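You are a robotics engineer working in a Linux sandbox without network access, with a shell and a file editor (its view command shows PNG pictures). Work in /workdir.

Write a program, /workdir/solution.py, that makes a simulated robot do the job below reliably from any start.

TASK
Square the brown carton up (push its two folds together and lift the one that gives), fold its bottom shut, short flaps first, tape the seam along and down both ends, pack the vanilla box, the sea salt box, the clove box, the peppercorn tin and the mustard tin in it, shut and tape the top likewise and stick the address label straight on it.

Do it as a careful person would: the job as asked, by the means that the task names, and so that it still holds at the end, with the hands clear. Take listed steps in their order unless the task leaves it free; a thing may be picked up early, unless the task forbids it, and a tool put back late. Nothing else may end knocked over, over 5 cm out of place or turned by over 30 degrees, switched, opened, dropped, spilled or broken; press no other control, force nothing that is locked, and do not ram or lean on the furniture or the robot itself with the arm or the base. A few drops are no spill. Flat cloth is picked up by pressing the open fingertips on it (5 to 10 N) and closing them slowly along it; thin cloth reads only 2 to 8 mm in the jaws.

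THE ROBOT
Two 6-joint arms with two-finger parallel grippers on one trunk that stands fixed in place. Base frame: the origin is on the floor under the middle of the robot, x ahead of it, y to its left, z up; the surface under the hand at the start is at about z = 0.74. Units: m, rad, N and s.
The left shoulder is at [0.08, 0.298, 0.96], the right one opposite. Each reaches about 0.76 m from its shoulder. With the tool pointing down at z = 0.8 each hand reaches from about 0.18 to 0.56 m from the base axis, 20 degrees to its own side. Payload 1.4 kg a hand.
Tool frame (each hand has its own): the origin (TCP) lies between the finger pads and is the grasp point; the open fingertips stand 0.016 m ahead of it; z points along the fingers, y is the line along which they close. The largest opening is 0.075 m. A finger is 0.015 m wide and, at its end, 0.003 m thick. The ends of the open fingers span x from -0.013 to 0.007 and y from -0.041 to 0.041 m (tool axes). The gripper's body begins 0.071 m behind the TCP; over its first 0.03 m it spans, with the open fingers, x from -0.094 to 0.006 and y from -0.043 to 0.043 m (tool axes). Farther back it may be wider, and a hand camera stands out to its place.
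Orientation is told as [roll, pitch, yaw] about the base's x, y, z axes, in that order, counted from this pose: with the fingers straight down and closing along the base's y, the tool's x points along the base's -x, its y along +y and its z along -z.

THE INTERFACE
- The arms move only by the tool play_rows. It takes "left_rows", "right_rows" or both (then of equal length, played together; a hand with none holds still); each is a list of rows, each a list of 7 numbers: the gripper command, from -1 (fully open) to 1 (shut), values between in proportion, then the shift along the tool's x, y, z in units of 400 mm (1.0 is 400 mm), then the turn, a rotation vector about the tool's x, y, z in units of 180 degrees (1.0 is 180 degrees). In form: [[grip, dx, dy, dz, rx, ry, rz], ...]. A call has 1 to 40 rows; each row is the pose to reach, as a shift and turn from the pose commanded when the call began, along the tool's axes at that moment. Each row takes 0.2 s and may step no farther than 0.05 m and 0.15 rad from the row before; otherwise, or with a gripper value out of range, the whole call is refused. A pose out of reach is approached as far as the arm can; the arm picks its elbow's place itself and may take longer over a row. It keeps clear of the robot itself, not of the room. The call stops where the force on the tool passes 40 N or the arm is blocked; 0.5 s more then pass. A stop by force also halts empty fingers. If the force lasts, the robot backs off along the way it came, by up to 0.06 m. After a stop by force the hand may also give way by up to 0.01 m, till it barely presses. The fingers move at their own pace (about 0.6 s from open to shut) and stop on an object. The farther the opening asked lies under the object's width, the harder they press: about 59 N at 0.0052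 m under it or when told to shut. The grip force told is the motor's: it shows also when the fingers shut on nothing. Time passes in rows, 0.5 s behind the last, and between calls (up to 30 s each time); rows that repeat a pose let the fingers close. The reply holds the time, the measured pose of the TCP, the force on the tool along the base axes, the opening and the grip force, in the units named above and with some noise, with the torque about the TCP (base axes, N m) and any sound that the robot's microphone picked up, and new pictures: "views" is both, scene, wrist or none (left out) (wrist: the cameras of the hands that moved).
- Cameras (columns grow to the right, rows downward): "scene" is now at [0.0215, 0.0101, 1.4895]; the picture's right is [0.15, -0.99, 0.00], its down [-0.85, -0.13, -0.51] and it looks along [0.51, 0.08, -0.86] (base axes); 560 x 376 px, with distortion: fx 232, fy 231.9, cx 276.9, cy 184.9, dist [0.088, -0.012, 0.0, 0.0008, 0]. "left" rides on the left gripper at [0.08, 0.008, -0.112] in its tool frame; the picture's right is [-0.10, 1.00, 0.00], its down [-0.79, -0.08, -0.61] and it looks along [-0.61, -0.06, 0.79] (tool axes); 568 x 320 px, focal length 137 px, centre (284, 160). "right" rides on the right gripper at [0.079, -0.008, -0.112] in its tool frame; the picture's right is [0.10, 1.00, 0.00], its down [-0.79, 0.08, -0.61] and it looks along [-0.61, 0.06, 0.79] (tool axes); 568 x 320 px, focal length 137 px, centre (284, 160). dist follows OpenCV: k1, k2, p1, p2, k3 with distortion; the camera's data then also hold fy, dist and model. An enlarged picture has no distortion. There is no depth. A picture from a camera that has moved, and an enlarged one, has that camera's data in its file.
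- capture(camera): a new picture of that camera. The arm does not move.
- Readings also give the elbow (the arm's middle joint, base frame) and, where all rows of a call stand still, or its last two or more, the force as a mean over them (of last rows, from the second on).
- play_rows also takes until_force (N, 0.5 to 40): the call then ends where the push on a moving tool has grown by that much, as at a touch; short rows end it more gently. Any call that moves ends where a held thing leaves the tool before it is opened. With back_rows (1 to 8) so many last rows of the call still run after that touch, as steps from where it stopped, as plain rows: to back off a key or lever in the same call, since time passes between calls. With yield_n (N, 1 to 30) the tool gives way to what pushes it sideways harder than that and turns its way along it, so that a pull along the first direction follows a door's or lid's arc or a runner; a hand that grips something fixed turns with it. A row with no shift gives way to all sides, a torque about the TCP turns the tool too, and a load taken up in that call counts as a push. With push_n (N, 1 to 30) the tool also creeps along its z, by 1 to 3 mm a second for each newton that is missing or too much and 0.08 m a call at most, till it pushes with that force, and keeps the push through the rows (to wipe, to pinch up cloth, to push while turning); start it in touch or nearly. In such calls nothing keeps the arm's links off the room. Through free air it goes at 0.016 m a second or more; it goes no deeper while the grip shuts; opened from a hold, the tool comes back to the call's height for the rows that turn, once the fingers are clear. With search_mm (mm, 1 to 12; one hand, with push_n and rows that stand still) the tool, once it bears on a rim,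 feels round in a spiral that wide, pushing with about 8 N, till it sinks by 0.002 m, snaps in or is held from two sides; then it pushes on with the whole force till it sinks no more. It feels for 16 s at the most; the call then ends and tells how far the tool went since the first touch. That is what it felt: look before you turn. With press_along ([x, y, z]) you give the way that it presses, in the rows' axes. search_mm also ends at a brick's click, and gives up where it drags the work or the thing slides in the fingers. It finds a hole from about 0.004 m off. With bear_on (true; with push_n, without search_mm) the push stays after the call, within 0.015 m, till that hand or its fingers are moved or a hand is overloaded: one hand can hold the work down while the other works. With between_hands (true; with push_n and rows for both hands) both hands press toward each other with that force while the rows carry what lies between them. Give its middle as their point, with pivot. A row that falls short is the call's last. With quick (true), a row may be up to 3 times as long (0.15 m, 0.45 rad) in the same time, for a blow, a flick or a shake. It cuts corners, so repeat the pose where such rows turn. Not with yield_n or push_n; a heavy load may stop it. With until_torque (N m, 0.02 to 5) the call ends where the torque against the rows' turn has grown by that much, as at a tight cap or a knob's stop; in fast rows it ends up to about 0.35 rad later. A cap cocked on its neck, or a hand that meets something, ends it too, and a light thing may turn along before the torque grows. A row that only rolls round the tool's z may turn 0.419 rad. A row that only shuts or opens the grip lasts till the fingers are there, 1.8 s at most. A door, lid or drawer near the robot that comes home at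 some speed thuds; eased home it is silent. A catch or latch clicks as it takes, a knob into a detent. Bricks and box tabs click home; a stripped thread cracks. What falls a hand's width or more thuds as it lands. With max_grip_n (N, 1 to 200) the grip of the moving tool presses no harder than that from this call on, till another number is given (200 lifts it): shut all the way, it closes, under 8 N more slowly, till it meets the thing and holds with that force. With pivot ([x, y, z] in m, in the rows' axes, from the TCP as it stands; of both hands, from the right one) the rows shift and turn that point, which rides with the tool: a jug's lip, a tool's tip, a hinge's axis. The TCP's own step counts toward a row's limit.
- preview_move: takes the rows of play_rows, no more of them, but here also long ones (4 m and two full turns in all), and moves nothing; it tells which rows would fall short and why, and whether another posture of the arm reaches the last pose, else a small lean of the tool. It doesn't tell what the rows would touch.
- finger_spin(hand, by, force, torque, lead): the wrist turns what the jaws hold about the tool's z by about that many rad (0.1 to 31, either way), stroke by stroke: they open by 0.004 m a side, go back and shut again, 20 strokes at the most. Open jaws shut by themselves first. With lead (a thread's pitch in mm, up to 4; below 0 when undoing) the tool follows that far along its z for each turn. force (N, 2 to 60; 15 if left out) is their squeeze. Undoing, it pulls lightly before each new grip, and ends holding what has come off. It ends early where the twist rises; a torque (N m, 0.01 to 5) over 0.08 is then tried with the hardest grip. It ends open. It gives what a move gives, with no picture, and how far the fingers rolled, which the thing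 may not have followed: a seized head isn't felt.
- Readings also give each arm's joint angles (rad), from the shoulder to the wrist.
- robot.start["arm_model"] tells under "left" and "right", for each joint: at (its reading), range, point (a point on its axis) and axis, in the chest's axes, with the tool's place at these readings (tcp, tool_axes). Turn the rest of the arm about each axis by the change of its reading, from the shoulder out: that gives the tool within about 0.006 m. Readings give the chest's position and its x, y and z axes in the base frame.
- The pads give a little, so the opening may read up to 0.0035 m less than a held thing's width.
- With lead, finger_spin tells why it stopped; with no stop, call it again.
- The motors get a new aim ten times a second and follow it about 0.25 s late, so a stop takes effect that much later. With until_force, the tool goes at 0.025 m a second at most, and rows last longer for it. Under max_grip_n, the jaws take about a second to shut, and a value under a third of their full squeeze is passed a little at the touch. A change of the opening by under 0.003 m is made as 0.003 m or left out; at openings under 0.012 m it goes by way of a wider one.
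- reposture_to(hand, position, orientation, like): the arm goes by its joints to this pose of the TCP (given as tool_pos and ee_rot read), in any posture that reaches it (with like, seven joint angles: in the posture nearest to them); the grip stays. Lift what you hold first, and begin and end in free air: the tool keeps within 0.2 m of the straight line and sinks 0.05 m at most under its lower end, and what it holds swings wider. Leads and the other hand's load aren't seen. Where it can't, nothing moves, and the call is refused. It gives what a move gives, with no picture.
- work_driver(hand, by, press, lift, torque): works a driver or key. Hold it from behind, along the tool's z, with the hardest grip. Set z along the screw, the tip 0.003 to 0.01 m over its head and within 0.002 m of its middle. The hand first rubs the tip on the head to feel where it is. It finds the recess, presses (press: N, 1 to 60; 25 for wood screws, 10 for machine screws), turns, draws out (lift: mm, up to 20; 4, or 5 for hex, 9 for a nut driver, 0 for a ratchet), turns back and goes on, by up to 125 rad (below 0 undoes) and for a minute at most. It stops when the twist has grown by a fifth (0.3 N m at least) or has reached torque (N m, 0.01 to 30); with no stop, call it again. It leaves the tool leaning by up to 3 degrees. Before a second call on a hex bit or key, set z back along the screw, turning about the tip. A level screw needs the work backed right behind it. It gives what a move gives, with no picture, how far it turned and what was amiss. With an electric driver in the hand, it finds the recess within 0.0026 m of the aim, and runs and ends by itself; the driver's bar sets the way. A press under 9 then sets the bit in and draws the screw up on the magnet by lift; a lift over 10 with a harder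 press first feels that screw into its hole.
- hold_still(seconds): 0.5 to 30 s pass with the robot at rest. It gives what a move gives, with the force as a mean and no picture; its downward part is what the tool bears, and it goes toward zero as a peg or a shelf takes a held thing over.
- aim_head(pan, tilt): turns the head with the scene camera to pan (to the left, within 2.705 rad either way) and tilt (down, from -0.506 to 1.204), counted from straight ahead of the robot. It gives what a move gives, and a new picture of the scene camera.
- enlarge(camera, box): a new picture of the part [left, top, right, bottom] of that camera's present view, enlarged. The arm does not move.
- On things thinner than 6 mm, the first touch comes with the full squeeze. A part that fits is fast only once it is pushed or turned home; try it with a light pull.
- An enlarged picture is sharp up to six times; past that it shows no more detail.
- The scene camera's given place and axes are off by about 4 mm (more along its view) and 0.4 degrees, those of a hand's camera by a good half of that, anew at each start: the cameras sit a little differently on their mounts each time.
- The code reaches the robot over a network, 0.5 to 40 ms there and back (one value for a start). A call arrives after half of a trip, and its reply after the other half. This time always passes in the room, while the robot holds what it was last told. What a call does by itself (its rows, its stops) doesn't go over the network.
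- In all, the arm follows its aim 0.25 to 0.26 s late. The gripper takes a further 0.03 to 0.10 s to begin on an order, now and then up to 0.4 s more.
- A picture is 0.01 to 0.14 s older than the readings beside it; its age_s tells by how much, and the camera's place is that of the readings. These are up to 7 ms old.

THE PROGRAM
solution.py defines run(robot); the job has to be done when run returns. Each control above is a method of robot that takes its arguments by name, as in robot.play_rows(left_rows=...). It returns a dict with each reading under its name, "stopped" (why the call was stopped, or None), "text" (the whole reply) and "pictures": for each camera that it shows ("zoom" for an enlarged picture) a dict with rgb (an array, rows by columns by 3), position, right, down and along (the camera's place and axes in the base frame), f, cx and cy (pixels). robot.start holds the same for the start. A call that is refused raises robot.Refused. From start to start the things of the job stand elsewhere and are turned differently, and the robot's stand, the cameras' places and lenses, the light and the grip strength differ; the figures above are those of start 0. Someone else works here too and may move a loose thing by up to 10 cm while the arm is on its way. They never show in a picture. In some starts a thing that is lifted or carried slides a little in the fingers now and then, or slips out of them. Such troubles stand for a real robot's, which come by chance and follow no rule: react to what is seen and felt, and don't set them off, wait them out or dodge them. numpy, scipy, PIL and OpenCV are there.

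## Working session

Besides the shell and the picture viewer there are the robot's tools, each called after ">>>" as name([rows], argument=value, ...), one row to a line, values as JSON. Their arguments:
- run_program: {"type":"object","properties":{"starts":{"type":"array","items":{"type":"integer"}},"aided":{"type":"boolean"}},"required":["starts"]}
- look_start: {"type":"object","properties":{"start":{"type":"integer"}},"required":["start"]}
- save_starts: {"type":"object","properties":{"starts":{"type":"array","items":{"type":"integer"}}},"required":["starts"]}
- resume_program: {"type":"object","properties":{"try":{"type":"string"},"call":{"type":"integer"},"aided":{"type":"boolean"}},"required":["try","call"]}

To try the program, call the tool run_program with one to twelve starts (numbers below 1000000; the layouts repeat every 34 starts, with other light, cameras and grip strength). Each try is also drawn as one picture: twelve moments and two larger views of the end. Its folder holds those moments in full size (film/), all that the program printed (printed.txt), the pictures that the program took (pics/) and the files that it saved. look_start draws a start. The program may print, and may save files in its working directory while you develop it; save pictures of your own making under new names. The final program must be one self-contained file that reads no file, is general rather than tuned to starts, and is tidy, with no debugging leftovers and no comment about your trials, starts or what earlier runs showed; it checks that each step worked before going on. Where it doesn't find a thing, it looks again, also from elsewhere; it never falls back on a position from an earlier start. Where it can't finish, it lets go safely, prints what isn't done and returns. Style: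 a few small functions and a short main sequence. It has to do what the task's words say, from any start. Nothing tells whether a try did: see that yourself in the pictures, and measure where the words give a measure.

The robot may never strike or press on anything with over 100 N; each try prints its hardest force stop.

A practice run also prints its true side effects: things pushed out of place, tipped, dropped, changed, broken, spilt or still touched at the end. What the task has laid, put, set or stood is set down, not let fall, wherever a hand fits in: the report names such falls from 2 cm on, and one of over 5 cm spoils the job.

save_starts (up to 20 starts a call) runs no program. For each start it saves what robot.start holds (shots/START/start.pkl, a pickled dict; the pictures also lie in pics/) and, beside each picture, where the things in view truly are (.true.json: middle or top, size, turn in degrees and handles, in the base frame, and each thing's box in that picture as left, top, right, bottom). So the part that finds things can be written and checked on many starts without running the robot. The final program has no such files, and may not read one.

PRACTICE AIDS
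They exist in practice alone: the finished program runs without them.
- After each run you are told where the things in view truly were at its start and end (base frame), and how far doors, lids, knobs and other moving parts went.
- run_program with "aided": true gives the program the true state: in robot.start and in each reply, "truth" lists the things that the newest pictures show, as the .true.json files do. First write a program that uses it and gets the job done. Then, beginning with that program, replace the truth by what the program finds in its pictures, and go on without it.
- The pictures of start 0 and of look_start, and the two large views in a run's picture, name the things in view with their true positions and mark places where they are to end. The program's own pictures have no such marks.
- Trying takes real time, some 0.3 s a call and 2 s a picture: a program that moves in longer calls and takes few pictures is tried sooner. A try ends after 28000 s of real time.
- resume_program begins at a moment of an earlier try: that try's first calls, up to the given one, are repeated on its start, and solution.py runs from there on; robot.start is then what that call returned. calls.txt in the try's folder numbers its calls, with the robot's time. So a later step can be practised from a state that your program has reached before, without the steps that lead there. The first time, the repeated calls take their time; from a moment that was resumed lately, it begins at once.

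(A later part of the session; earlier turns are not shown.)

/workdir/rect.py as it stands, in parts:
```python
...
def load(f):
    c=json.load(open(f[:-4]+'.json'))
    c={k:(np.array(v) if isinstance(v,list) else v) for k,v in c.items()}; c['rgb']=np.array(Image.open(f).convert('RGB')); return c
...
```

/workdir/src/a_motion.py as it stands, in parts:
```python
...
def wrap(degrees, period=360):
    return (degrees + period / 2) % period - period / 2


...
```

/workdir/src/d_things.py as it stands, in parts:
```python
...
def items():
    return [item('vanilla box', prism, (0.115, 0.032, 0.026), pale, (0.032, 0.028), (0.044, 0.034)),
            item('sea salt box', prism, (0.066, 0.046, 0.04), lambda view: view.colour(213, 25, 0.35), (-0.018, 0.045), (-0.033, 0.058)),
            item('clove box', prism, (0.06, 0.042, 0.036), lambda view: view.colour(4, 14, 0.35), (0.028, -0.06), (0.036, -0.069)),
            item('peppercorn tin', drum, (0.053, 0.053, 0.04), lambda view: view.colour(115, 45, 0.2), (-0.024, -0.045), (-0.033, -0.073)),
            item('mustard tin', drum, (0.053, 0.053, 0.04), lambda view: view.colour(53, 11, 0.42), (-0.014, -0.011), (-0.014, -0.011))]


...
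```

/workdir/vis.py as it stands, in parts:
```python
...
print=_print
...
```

```bash
cd /workdir
cat > t5.py <<'EOF'
from vis import *
L=pickle.load(open('layouts.pkl','rb')); out=[]
for i,d in L.items():
    for t,p in zip(items(),d['places'][3:]):
        dl,dr=np.hypot(p[0]-.06,p[1]-.3),np.hypot(p[0]-.06,p[1]+.3)
        if min(dl,dr)>.58: out.append((round(min(dl,dr),3),i,t.name[:4],p[:2].round(2).tolist(),int(wrap(p[2]-np.degrees(np.arctan2(p[1]-.3,p[0]-.06)),180))))
for o in sorted(out)[::-1]: print(*o,end='; ')
EOF
python3 t5.py; sed -n 60,89p src/f_survey.py
```

```text
0.696 24 clov [0.75, 0.37] -83; 0.684 17 sea  [0.7, 0.06] -20; 0.654 24 sea  [0.71, 0.22] -28; 0.651 8 clov [0.66, 0.06] 1; 0.649 14 pepp [0.7, 0.18] 34; 0.643 14 sea  [0.66, 0.08] -86; 0.637 30 clov [0.67, -0.11] -32; 0.636 28 vani [0.69, 0.38] -31; 0.634 20 pepp [0.69, 0.37] -6; 0.626 5 sea  [0.68, 0.41] -13; 0.624 30 sea  [0.63, 0.04] -1; 0.62 4 vani [0.67, 0.2] -55; 0.615 4 sea  [0.67, 0.32] -14; 0.613 26 sea  [0.66, 0.17] 81; 0.607 22 vani [0.67, 0.29] -76; 0.604 32 sea  [0.66, 0.34] -12; 0.6 12 must [0.66, 0.27] 0; 0.586 5 pepp [0.65, 0.32] -73;         for q in viewpoints(bench, hand, chance):
            bench.travel(hand, way(q=q), speed=0.3)
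            shots.append((hand, hand.q, bench.glance(hand)))
        bench.park(hand, wide=True)

    def views(numbers):
        for hand, q, view in shots:
            errors = numbers[6:21] if hand is bench.left else numbers[21:36]
            yield view.moved(numbers[:6]) if hand is None else view.carried(hand.told(q), forward(hand.seat + errors[:3], q + errors[3:9])[:2]).moved(errors[9:])

    def model(numbers):
        solids = [thing.solids(place) for thing, place in zip(used, numbers[36:].reshape(-1, 3))]
        return [(view, parts) for view in views(numbers) for parts in solids]

    things = bench.things(bench.leaflet)
    numbers = guess = np.concatenate([np.zeros(36)] + [thing.place for thing in things])
    spread = np.concatenate([SCENE_ERRORS, ARM_ERRORS, ARM_ERRORS] + [(0.02, 0.02, 5)] * len(things))
    for used, reaches in ((things[:1], (0.04, 0.025, 0.016, 0.01)), (things, (0.012, 0.008, 0.006, 0.004, 0.004))):
        images = [warmth(view) if thing is bench.carton else thing.image(view, thing.place) for _, _, view in shots for thing in used]
        numbers, met = match(model, images, guess, spread, reaches, numbers)
        numbers[39:].reshape(-1, 3)[:, :2] += (numbers - guess)[36:38] * (len(used) == 1)
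    if np.median(met[3 * len(things)::len(things)].reshape(2, -1), 1).min() < 0.5:
        raise Failed('the views of the carton do not agree')
    bench.errors['scene'] = numbers[:6]
    for hand, errors in zip(bench.hands, numbers[6:36].reshape(2, -1)):
        hand.correct(errors[:3], errors[3:9])
        bench.errors[hand.side] = errors[9:]
    for thing, place in zip(things, numbers[36:].reshape(-1, 3)):
        thing.place = place
    bench.gun_home = bench.gun.place
```

```bash
cd /workdir && wc -l src/*.py && cat src/a_motion.py
```

```text
   286 src/a_motion.py
   138 src/b_space.py
   223 src/c_sight.py
   149 src/d_things.py
   148 src/e_bench.py
    89 src/f_survey.py
   177 src/g_items.py
   254 src/h_carton.py
   117 src/i_flaps.py
   167 src/j_tape.py
    66 src/k_label.py
    96 src/l_main.py
   145 src/z_dev.py
  2055 total
import copy
import itertools

import cv2
import numpy as np
from scipy import ndimage
from scipy.spatial.transform import Rotation

X, Y, Z = np.eye(3)
DEG = np.pi / 180
DOWN = np.diag([-1.0, 1.0, -1.0])
OPEN, SHUT = 0.075, 0.0
TABLE = 0.74


class Failed(Exception):
    """A step that could not be done."""


class Lost(Failed):
    """A thing that is nowhere to be seen."""


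class Stopped(Failed):
    """A move that the robot broke off."""


# ---------------------------------------------------------------- geometry

def vec(*values):
    return np.array(values, float)


def unit(v):
    return v / np.linalg.norm(v, axis=-1, keepdims=True)


def turn(axis, angle):
    """Rotation matrices about a unit axis, by angles in radians."""
    k = np.cross(np.eye(3), axis)
    angle = np.asarray(angle, float)[..., None, None]
    return np.eye(3) + np.sin(angle) * k + (1 - np.cos(angle)) * (k @ k)


def rx(degrees):
    return turn(X, np.multiply(degrees, DEG))


def ry(degrees):
    return turn(Y, np.multiply(degrees, DEG))


def rz(degrees):
    return turn(Z, np.multiply(degrees, DEG))


def rotvec(R):
    return Rotation.from_matrix(R).as_rotvec()


def apply(R, v):
    return (R @ np.asarray(v, float)[..., None])[..., 0]


def grid(*axes):
    """All combinations of some values, one to a row."""
    return np.stack(np.meshgrid(*axes, indexing='ij'), -1).reshape(-1, len(axes)).astype(float)


def attitude(yaw, lean, roll=0):
    """Tool axes with the fingers leaning from straight down toward yaw, and rolled about themselves."""
    return rz(yaw) @ ry(np.negative(lean)) @ DOWN @ rz(roll)


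def wrap(degrees, period=360):
    return (degrees + period / 2) % period - period / 2


# ---------------------------------------------------------------- arms

LINKS = np.array([[0.02, 0, 0], [0, 0, 0.264], [-0.06, 0, 0.245], [0, 0, 0.074], [0, 0, 0], [0.044, 0, 0.1663]])
AXES = (Z, Y, Y, Y, X, Z)
LOW = vec(-2.0, -1.53, 0.4, -1.535, -1.535, -2.059)
HIGH = vec(2.0, 2.05, 3.05, 1.535, 1.535, 2.059)
STIFFNESS = vec(80, 80, 80, 10, 10, 10)
STICTION = vec(0.008, 0.012, 0.006, 0.006, 0.005, 0.005)


def forward(base, q):
    """Tool place and axes, and the joints' places and axes, for joint angles q (..., 6)."""
    p, R, places, axes = np.broadcast_to(base, q.shape[:-1] + (3,)), np.eye(3), [], []
    for i, (axis, link) in enumerate(zip(AXES, LINKS)):
        R = R @ turn(axis, q[..., i])
        places.append(p)
        axes.append(R @ axis)
        p = p + R @ link
    return p, R, np.stack(places, -2), np.stack(axes, -2)


def inverse(base, p, R, offset=0.0):
    """Joint angles for tool poses, and how far (rad) they stay inside their limits."""
    wrist = p - R @ LINKS[5] - base
    q1 = np.arctan2(wrist[..., 1], wrist[..., 0])
    M = turn(Z, -q1) @ R
    pitch = np.arctan2(M[..., 0, 2], M[..., 2, 2])
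    r = np.hypot(wrist[..., 0], wrist[..., 1]) - LINKS[0, 0] - LINKS[3, 2] * np.sin(pitch)
    z = wrist[..., 2] - LINKS[3, 2] * np.cos(pitch)
    upper, fore = np.linalg.norm(LINKS[1:3], axis=1)
    cosine = (r * r + z * z - upper ** 2 - fore ** 2) / (2 * upper * fore)
    elbow = np.arccos(np.clip(cosine, -1, 1))
    q2 = np.arctan2(r, z) - np.arctan2(fore * np.sin(elbow), upper + fore * np.cos(elbow))
    q3 = elbow - np.arctan2(LINKS[2, 0], LINKS[2, 2])
    q4 = wrap(pitch - q2 - q3, 2 * np.pi)
    q5 = np.arcsin(np.clip(-M[..., 1, 2], -1, 1))
    q = np.stack([q1, q2, q3, q4, q5, np.arctan2(M[..., 1, 0], M[..., 1, 1])], -1)
    return q, np.minimum(np.minimum(q - offset - LOW, HIGH - q + offset).min(-1), 3 * (1 - cosine) - 0.04)


class Hand:
    """One arm: where it is, where it is meant to be, and the command that makes up for its softness."""

    def __init__(self, side, reading):
        self.side, self.sign = side, 1 if side == 'left' else -1
        self.base = self.seat = vec(0.06, 0.3 * self.sign, 0.96)
        self.offset = np.zeros(6)
        self.tip, self.push, self.opening = np.zeros(3), np.zeros(3), OPEN
        self.mass, self.centre, self.load = 0.0, np.zeros(3), np.zeros((0, 4))
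        self.bias, self.heading = np.zeros(6), np.zeros(6)
        self.read(reading)
        self.goal = self.command = self.q

    def read(self, reading):
        R = Rotation.from_euler('xyz', reading[self.side + '_ee_rot']).as_matrix() @ DOWN
        self.q = inverse(self.seat, np.array(reading[self.side + '_tool_pos']), R)[0] + self.offset
        self.width = reading[self.side + '_width']

    def correct(self, shift, offset):
        """Take into account how far the arm's base and joints truly lie from their readings."""
        self.q, self.goal, self.command = (q + offset - self.offset for q in (self.q, self.goal, self.command))
        self.base, self.offset = self.seat + shift, offset

    def told(self, q):
        """The tool's pose as the robot reads it."""
        return forward(self.seat, q - self.offset)[:2]

    def pose(self, q=None):
        """Place of the working point (tip), and the tool's axes."""
        p, R = forward(self.base, self.q if q is None else q)[:2]
        return p + R @ self.tip, R

    def solve(self, p, R):
        return inverse(self.base, p - R @ self.tip, R, self.offset)

    def give(self, q, point, force):
        """How far a force at a point of the tool bends the joints."""
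        p, R, places, axes = forward(self.base, q)
        return apply(np.cross(axes, (p + R @ point)[..., None, :] - places), force) / STIFFNESS

    def aim(self, q, push, heading):
        """The command under which the arm rests at q and pushes with that force."""
        lead = self.give(q, self.centre, 9.81 * self.mass * Z) + self.give(q, self.tip, push)
        return np.clip(q + lead + self.bias + 0.7 * STICTION * heading, LOW + self.offset + 0.005, HIGH + self.offset - 0.005)

    def lag(self):
        """How far the tip is from where it is meant to be."""
        return np.linalg.norm(self.pose(self.goal)[0] - self.pose()[0])


def way(p=None, R=None, **more):
    """A waypoint: tip place p and axes R, or joint angles q; opening, push (N) and rows are optional."""
    return dict(p=p, R=R, **more)


class Body:
    """Moves the two hands through waypoints."""

    def __init__(self, robot):
        self.robot, self.heard = robot, ''
        self.left, self.right = self.hands = Hand('left', robot.start), Hand('right', robot.start)

    def note(self, reply):
        for hand in self.hands:
            hand.read(reply)
        self.heard += reply['text'] + '\n'
        return reply

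    def sounds(self):
        return ' '.join(line for line in self.heard.splitlines() if line.startswith('heard'))

    def wait(self, seconds):
        for passed in range(0, seconds, 30):
            self.note(self.robot.hold_still(seconds=min(30, seconds - passed)))

    def steps(self, hand, start, point, count):
        """Joint angles, pushes and openings on the way from one state to a waypoint."""
        q0, push0, opening = start
        t = np.arange(1, count + 1)[:, None] / count
        if 'q' in point:
            q = q0 + t * (point['q'] - q0)
        else:
            (p0, R0), (p1, R1) = hand.pose(q0), self.end(hand, q0, point)
            q, margin = hand.solve(p0 + t * (p1 - p0), Rotation.from_rotvec(t * rotvec(R1 @ R0.T)).as_matrix() @ R0)
            if margin.min() < -0.02:
                raise Failed('the %s hand cannot reach %s' % (hand.side, p1.round(3)))
        pushes = push0 + t * (np.asarray(point.get('push', push0)) - push0)
        return [(a, b, point.get('opening', opening)) for a, b in zip(q, pushes)]

    @staticmethod
    def end(hand, q0, point):
        p, R = hand.pose(point.get('q', q0))
        return (p if point['p'] is None else np.asarray(point['p'], float)), (R if point['R'] is None else point['R'])

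    def rows_needed(self, hand, start, point, speed):
        (p0, R0), (p1, R1) = hand.pose(start[0]), self.end(hand, start[0], point)
        swing = np.abs(point['q'] - start[0]).max() if 'q' in point else 0
        angle = max(swing, np.linalg.norm(rotvec(R1 @ R0.T)))
        change = np.linalg.norm(point.get('push', start[1]) - start[1])
        rows = max(np.linalg.norm(p1 - p0) / (0.2 * speed), angle / min(0.12, 0.05 + speed), change / 3)
        return max(int(np.ceil(rows - 1e-6)), point.get('rows', 1))

    def move(self, routes, speed=0.2, **options):
        """Take each hand through its waypoints, in step with the other."""
        routes = {h: r if isinstance(r, list) else [r] for h, r in routes.items()}
        states = {h: [(h.goal, h.push, h.opening)] for h in routes}
        for i in range(max(map(len, routes.values()))):
            points = {h: r[i] if i < len(r) else way() for h, r in routes.items()}
            count = max(self.rows_needed(h, states[h][-1], points[h], speed) for h in routes)
            for h in routes:
                states[h] += self.steps(h, states[h][-1], points[h], count)
        frames = [{h: (h.command, h.heading, *states[h][0]) for h in routes}]
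        for i in range(1, len(next(iter(states.values())))):
            frame = {}
            for h in routes:
                q, push, opening = states[h][i]
                heading = np.clip(frames[-1][h][1] + (q - states[h][i - 1][0]) / 0.006, -1, 1)
                frame[h] = (h.aim(q, push, heading), heading, q, push, opening)
            frames += self.fill(frames[-1], frame)
        self.play(frames[1:], **options)

    @staticmethod
    def fill(before, after):
        """The frames that lead to the next one within the step limits of a row."""
        count = 1
        for h in after:
            (p0, R0), (p1, R1) = h.told(before[h][0]), h.told(after[h][0])
            count = max(count, int(max(np.linalg.norm(p1 - p0) / 0.046, np.linalg.norm(rotvec(R1 @ R0.T)) / 0.135)) + 1)
        return [{h: (before[h][0] + (after[h][0] - before[h][0]) * k / count, *after[h][1:]) for h in after}
                for k in range(1, count + 1)]

    def play(self, frames, **options):
        while frames:
            rows = {}
            for h in frames[0]:
                (p0, R0), (p, R) = h.told(h.command), h.told(np.array([f[h][0] for f in frames[:40]]))
                grip = [1 - 2 * f[h][4] / OPEN for f in frames[:40]]
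                rows[h] = np.column_stack([grip, (p - p0) @ R0 / 0.4, rotvec(R0.T @ R) / np.pi])
            far = np.any([(np.abs(r[:, 1:4]).max(1) > 0.98) | (np.linalg.norm(r[:, 4:], axis=1) > 0.9) for r in rows.values()], 0)
            count = int(np.argmax(far)) if far.any() else len(far)
            reply = self.note(self.robot.play_rows(**{h.side + '_rows': r[:count].tolist() for h, r in rows.items()}, **options))
            stopped = reply['stopped']
            for h in rows:
                h.command, h.heading, h.goal, h.push, h.opening = frames[count - 1][h]
                if reply['stopped'] or h.side + ' hand out of reach' in reply['text']:
                    h.command, h.goal, h.push, stopped = h.q, h.q, np.zeros(3), stopped or 'out of reach'
            if stopped:
                raise Stopped(stopped)
            frames = frames[count:]

    def settle(self, *hands):
        """In free air: learn how far the joints rest off their aim, and go to the aim once more."""
        routes = {}
        for h in hands:
            h.bias = h.bias + h.command - h.aim(h.q, h.push, h.heading)
            routes[h], h.goal = way(q=h.goal, rows=2), h.q
        self.move(routes)

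    def track(self, routes, most=6.0, free=np.eye(3), give_up=1.0):
        """Like move, but after each waypoint push harder, by `most` N at the most, toward where a hand lags."""
        extra = {h: np.zeros(3) for h in routes}
        for points in zip(*routes.values()):
            self.move({h: dict(point, push=point['push'] + extra[h]) for h, point in zip(routes, points)}, 0.08)
            for h in routes:
                if h.lag() > give_up:
                    raise Failed('the %s hand is held up' % h.side)
                extra[h] = extra[h] + 160 * free @ (h.pose(h.goal)[0] - h.pose()[0])
                extra[h] *= min(1, most / (np.linalg.norm(extra[h]) + 1e-9))
```

```bash
cd /workdir && cat src/b_space.py src/e_bench.py
```

```text
# ---------------------------------------------------------------- shapes and clearance

LENGTH, WIDTH, HEIGHT, FLAP, BOARD = 0.21, 0.15, 0.101, 0.075, 0.0035


def block(centre, R, size):
    """A box as one row of numbers: centre, half sizes and axes."""
    return np.concatenate([centre, np.divide(size, 2), np.ravel(R)])


TRUNK = [block(vec(0, 0, 0.7), np.eye(3), (0.355, 0.915, 0.405)), block(vec(-0.005, 0, 1.25), np.eye(3), (0.1, 0.1, 0.7)),
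         *(block(vec(0.07, y, 0.94), np.eye(3), (0.13, 0.14, 0.13)) for y in (-0.3, 0.3))]


def hand_spheres(opening, sign):
    """Spheres (x, y, z, radius) that outline a hand, in its tool frame."""
    spheres = []
    for z in np.arange(0.014, -0.07, -0.012):
        back = np.interp(z, [-0.071, -0.05, -0.02, 0.016], [-0.094, -0.065, -0.035, -0.013])
        thick = np.interp(z, [-0.06, -0.004, 0.016], [0.024, 0.006, 0.003])
        for x in np.linspace(back + 0.002, 0.005, int((0.007 - back) / 0.022) + 2):
            for y in {0.002, max(0.002, thick - 0.002)} if x > 0 or x < back + 0.003 else {thick / 2}:
                spheres += [(x, side * (opening / 2 + y), z, 0.002) for side in (1, -1)]
    spheres += [(x, y, -0.082, 0.012) for x in np.linspace(-0.083, -0.005, 5) for y in np.linspace(-0.032, 0.032, 4)]
    spheres += [(-0.044, 0, z, 0.031) for z in (-0.105, -0.125, -0.145)] + [(-0.044, 0, -0.17, 0.038)]
    spheres += [(x, 0.006 * sign, -0.115, 0.009) for x in np.arange(-0.005, 0.07, 0.015)]
    return np.array(spheres + [(0.08, 0.008 * sign, -0.112, 0.018)])


def arm_spheres(hand, q, opening):
    """Centres (..., n, 3) and radii of the spheres that outline the hand, wrist and forearm."""
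    p, R, joints, _ = forward(hand.base, q)
    own = np.vstack([hand_spheres(opening, hand.sign), hand.load])
    elbow, wrist, knuckle = joints[..., 2:3, :], joints[..., 3:4, :], joints[..., 4:5, :]
    along = np.linspace(0, 1, 7)[:, None]
    links = [elbow + along * (wrist - elbow), (wrist + knuckle) / 2]
    centres = np.concatenate([p[..., None, :] + own[:, :3] @ np.swapaxes(R, -1, -2)] + links, -2)
    return centres, np.concatenate([own[:, 3], np.full(8, 0.042)])


def distance(points, box):
    """Signed distance of points from a box."""
    d = np.abs((points - box[:3]) @ box[6:].reshape(3, 3)) - box[3:6]
    return np.linalg.norm(np.maximum(d, 0), axis=-1) + np.minimum(d.max(-1), 0)


def gaps(hand, q, opening, boxes, spare=0.0):
    """The gap between the arm and each box; what lies within spare of the tip is left out."""
    centres, radii = arm_spheres(hand, q, opening)
    if spare:
        tip = hand.pose(q)[0][..., None, :]
        reach = np.linalg.norm(centres - tip, axis=-1).reshape(-1, len(radii))[0]
        centres, radii = centres[..., reach > spare, :], radii[reach > spare]
    return np.stack([(distance(centres, box) - radii).min(-1) for box in boxes], -1)


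def clearance(hand, q, opening, boxes, spare=0.0):
    """The least gap to the boxes; the trunk's boxes have their margin built in, so its gap counts for more."""
    room = gaps(hand, q, opening, [*TRUNK, *boxes], spare)
    return np.minimum(3 * room[..., :len(TRUNK)].min(-1) + 0.006, room[..., len(TRUNK):].min(-1))


def rate(hand, places, axes, opening, boxes, spare=0.0):
    """How good some paths (path, step) of the tip are, by their room and reach. Under zero they are too tight."""
    q, margin = hand.solve(places, axes)
    margin = margin.min(-1)
    score, fit = np.full(len(q), -99.0), margin > 0.01
    if fit.any():
        room = clearance(hand, q[fit], opening, boxes, spare).min(-1)
        score[fit] = 100 * np.minimum(room, 0.02) + 200 * np.minimum(room - 0.004, 0) + 6 * np.minimum(margin[fit], 0.25)
    return score


def suited(hand, points, opening, boxes, swings=(0,), leans=(0,), rolls=(0,)):
    """Waypoints with the tool swung, leaned and rolled by as little as leaves it room and reach."""
    g = grid(swings, leans, rolls)
    axes = rz(g[:, :1]) @ np.array([point['R'] for point in points]) @ ry(-g[:, 1:2]) @ rz(g[:, 2:])
    score = rate(hand, np.array([point['p'] for point in points]), axes, opening, boxes, 0.03) - ((g / 20) ** 2).sum(1)
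    return [dict(point, R=R) for point, R in zip(points, axes[score.argmax()])]


def carton_panels(centre, R, shear=90, low=(0, 0, 0, 0), high=(0, 0, 0, 0)):
    """Walls and flaps of the carton. Its axes run along the length, across and up; the walls
    come in the order -y, +x, +y, -x, and the flaps' angles count inward from straight."""
    side = WIDTH * vec(np.cos(shear * DEG), np.sin(shear * DEG), 0)
    corners = np.array([0 * X, LENGTH * X, LENGTH * X + side, side]) - (LENGTH * X + WIDTH * Y) / 2
    panels = []
    for i in range(4):
        a, b = corners[i], corners[(i + 1) % 4]
        run, span = unit(b - a), np.linalg.norm(b - a)
        inward = np.cross(Z, run)
        middle = (a + b) / 2 - inward * BOARD / 2
        panels.append(block(centre + R @ middle, R @ np.column_stack([run, inward, Z]), (span, BOARD, HEIGHT)))
        for up, angle in ((-1, low[i]), (1, high[i])):
            out = up * Z * np.cos(angle * DEG) + inward * np.sin(angle * DEG)
            at = middle + up * Z * (HEIGHT / 2 - BOARD * (i % 2)) + out * FLAP / 2
            panels.append(block(centre + R @ at, R @ np.column_stack([run, np.cross(out, run), out]), (span - 0.006, BOARD, FLAP)))
    return panels


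def route(hand, target, boxes, opening):
    """Joint angles to pass through on a short, free way to the target."""
    def squeeze(path):
        q = np.vstack([np.linspace(a, b, int(np.abs(b - a).max() / 0.05) + 2) for a, b in zip(path, path[1:])])
        rough = (wanted - gaps(hand, q[2::4], opening, boxes)).max(initial=-1)
        return rough if rough > best[0] else (wanted - gaps(hand, q, opening, boxes)).max()

    def backed(q):
        p, R = hand.pose(q)
        shifts = np.array([up * Z - back * R[:, 2] for up in (0, 0.04, 0.08, 0.14) for back in (0, 0.04, 0.09)])
        vias, margin = hand.solve(p + shifts, R)
        return vias[margin > -0.02]

    start = hand.goal
    least = gaps(hand, np.array([start, target]), opening, boxes).min(0)
    wanted = np.minimum(0.025, least - 0.25 * np.abs(least) - 0.002)
    chance, best = np.random.default_rng(0), (0.008, None)
    ends = [(a, b) for a in [start, *backed(start)] for b in [target, *backed(target)]]
    for spread in (0, 0.15, 0.3, 0.5):
        vias = np.mean(ends, 1) + spread * (chance.normal(size=(len(ends), 6)) - vec(0, 1, 0, 0, 0, 0))
        paths = [np.array([start, a, np.clip(via, LOW + 0.05, HIGH - 0.05), b, target]) for (a, b), via in zip(ends, vias)]
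        for path in sorted(paths, key=lambda path: np.linalg.norm(np.diff(path, axis=0), axis=1).sum()):
            if best[0] > 0:
                best = min(best, (squeeze(path), path), key=lambda tried: tried[0])
    if best[1] is None:
        raise Failed('the %s hand finds no free way' % hand.side)
    return [b for a, b in zip(best[1], best[1][1:]) if np.abs(b - a).max() > 1e-4] or [target]


def arm_boxes(hand):
    """A few boxes round an arm, for the other arm to keep away from."""
    p, R, joints, _ = forward(hand.base, hand.goal)
    boxes = [block(p + R @ vec(-0.044, 0, -0.125), R, (0.13, 0.12, 0.19)), block(p + R @ vec(-0.015, 0, -0.015), R, (0.05, hand.opening + 0.03, 0.06)),
             block(p + R @ vec(0.04, 0, -0.112), R, (0.11, 0.04, 0.04))]
    boxes += [block(s[:3] @ R.T + p, R, 2 * s[3] * np.ones(3)) for s in hand.load]
    return boxes + [block(joints[2] + t * (joints[3] - joints[2]), np.eye(3), (0.1, 0.1, 0.1)) for t in np.linspace(0, 1, 4)]


# ---------------------------------------------------------------- the robot at its bench

DECK = [prism(block(vec(0, 0, 0.7), np.eye(3), (0.34, 0.9, 0.39)))]


class Bench(Body):
    """The robot with its cameras, and what it knows of the table."""

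    def __init__(self, robot):
        super().__init__(robot)
        self.carton, self.items, self.gun, self.label, self.leaflet = Carton(), items(), tape_gun(), label_on_feeder(), leaflet()
        self.errors = {camera: np.zeros(6) for camera in ('scene', 'left', 'right')}
        self.eyes = {h.side: View(robot.start['pictures'][h.side]).carried(h.told(h.q), (np.zeros(3), np.eye(3))) for h in self.hands}
        self.scene, self.cast, self.packed, self.held = None, 1.0, [], {}
        self.low, self.high = vec(0.19, -0.8), vec(0.9, 0.8)
        self.site = self.slant = self.gun_home = self.gun_rest = None

    def things(self, *but):
        return [t for t in (self.leaflet, self.carton, self.gun, self.label, *self.items) if t.place is not None and t not in but]

    def boxes(self, *but):
        """The table and what is on it, as obstacles."""
        return [upright(0.6, 0, (1.2, 2, 0.1), TABLE - 0.104)] + [box for thing in self.things(*but) for box in thing.boxes()]

    def inside(self, points):
        """How far points lie inside the edges of the table."""
        return np.minimum(points[..., :2] - self.low, self.high - points[..., :2]).min(-1)

    def travel(self, hand, point, boxes=None, speed=0.25):
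        """Bring a hand through free air to a waypoint."""
        target, margin = (point['q'], 0) if 'q' in point else hand.solve(point['p'], point['R'])
        if margin < -0.01:
            raise Failed('the %s hand cannot reach %s' % (hand.side, point['p'].round(3)))
        opening = point.get('opening', hand.opening)
        boxes = (self.boxes() if boxes is None else boxes) + arm_boxes(self.hands[hand is self.left]) + TRUNK
        for last in (False, True):
            path = route(hand, target, boxes, max(opening, hand.opening))
            try:
                return self.move({hand: [way(q=q, opening=opening, push=np.zeros(3)) for q in path]}, speed)
            except Stopped:
                if last or len(hand.load):
                    raise

    def approach(self, points, boxes=None):
        """Bring hands to waypoints, one after the other, and exactly there."""
        for hand, point in points.items():
            self.travel(hand, point, boxes)
        self.settle(*points)

    def park(self, *hands, wide=False):
        """Take hands to their own sides, out of the view of the carton or, if wide, of the whole table."""
        for hand in hands or self.hands:
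            hand.tip = np.zeros(3)
            place = vec(0.25, 0.45 * hand.sign, 1.1) if wide else vec(0.32, 0.31 * hand.sign, 1.04)
            if np.linalg.norm(hand.pose(hand.goal)[0] - place) > 0.02:
                self.travel(hand, way(place, attitude(hand.sign * (30 if wide else -15), 45)))

    def unhidden(self, view):
        """A view without what the robot itself hides."""
        for hand in self.hands:
            centres, radii = arm_spheres(hand, hand.q, hand.width)
            apart = np.linalg.norm(centres - view.place, axis=1) > radii + 0.06
            apart[len(radii) - 8 - len(hand.load):-8] = False
            view = view.behind(centres[apart], radii[apart] + 0.006)
        return view.without(DECK)

    def zoom(self, points):
        """An enlarged scene picture that holds these points."""
        pixels, size = self.scene.moved(self.errors['scene']).project(points.reshape(-1, 3)), vec(*self.scene.free.shape[::-1])
        low, high = np.nanmin(pixels, 0), np.nanmax(pixels, 0)
        half = size * np.clip(((high - low) / size).max(), 1 / 6, 1) / 2
        middle = np.clip((low + high) / 2, half, size - half)
        reply = self.robot.enlarge(camera='scene', box=np.concatenate([middle - half, middle + half]).round().astype(int).tolist())
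        return self.unhidden(View(reply['pictures']['zoom'], self.cast).moved(self.errors['scene']))

    def close_up(self, thing, margin=0.04):
        """An enlarged scene picture of a thing alone."""
        corners = np.vstack([solid.reshape(-1, 3) for solid in thing.outline()])
        return self.alone(self.zoom(corners[:, None] + margin * grid((-1, 1), (-1, 1), [0])), thing)

    def glance(self, hand):
        """A picture from a hand's camera."""
        view = View(self.robot.capture(camera=hand.side)['pictures'][hand.side], self.cast)
        return self.unhidden(view.carried(hand.told(hand.q), forward(hand.base, hand.q)[:2]).moved(self.errors[hand.side]))

    def alone(self, view, thing):
        """A view without the other things."""
        return view.without([solid for other in self.things(thing, *self.packed) for solid in other.outline()], 1)

    def views(self, side):
        """Views of the table: its half on one side, the other half, all of it, and what the hands see."""
        self.park(*[hand for hand in self.hands if not hand.push.any() and not len(hand.load)], wide=True)
        for xs, ys in [((0.2, 0.78), (-0.17, 0.62)), ((0.22, 0.85), (-0.68, -0.02))][::side] + [((0.18, 0.95), (-0.7, 0.7))]:
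            yield self.zoom(grid(xs, ys, [0.76]))
        for hand in self.hands[::side]:
            if not hand.push.any() and not len(hand.load):
                self.travel(hand, way(vec(0.42, 0.28 * hand.sign, 1.04), attitude(0, 50)))
                view = self.glance(hand)
                self.park(hand, wide=True)
                yield view

    def seek(self, things, side):
        """Look over the table for some things, beginning on one side (1 is left), till each is found."""
        sure = {thing: 0.0 for thing in things}
        for count, view in enumerate(self.views(side)):
            for thing in things:
                place, quality = thing.find(self.alone(view, thing), self.low, self.high) if sure[thing] < 0.55 else (None, 0)
                if quality > max(sure[thing], thing.least):
                    thing.place, sure[thing] = place, quality
            if min(sure.values()) > (0 if count else 0.55):
                return
        raise Lost('cannot find the ' + ' and the '.join(thing.name for thing in things if not sure[thing]))

    def sight(self, hand, thing):
        """Place a thing exactly with a hand's camera, and tell whether it is where it was thought to be."""
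        view = self.alone(self.glance(hand), thing)
        place, met = thing.fit(view, thing.image(view, thing.place), thing.place)
        there = met > 0.4 and np.linalg.norm(place[:2] - thing.place[:2]) < 0.02
        if there:
            thing.place = place
        return there

    def measure_carton(self, view, shear, flaps):
        """Fit the carton to a view, with its shear and high flaps free by so many degrees; gives it and how well it fits."""
        carton, stiff = self.carton, 0.01 if self.carton.shear > 170 else 2.5
        shaped = lambda n: carton.but(place=n[:3], shear=n[3], low=n[4:8], high=n[8:])
        model = lambda n: [(view, shaped(n).solids())]
        guess = np.concatenate([carton.place, [carton.shear], carton.low, carton.high])
        spread = np.concatenate([(0.02, 0.02, 10, shear), np.where(carton.low > 60, 0.01, stiff), np.full(4, flaps)])
        rough, _ = match(model, [carton.image(view, carton.place)], guess, spread, (0.03, 0.025, 0.02, 0.012, 0.008))
        numbers, met = match(model, [np.sqrt(np.maximum(warmth(view), 0.01))], guess, spread, (0.005, 0.004, 0.004), rough)
        return shaped(numbers), met[0]

    def see_carton(self, shear=None, flaps=4.0):
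        """Look where the carton is and how it is bent."""
        carton = self.carton
        shear = shear or (1.5 if carton.braced() else 8)
        measured, met = self.measure_carton(self.close_up(carton), shear, flaps)
        if met < 0.6:
            carton.yaws = carton.place[2] + np.arange(-48, 49, 6)
            self.seek([carton], 1)
            measured, met = self.measure_carton(self.close_up(carton), shear, flaps)
        if met < 0.55:
            raise Failed('the carton does not look as it should')
        carton.place, carton.shear, carton.high = measured.place, measured.shear, measured.high
        return carton
```

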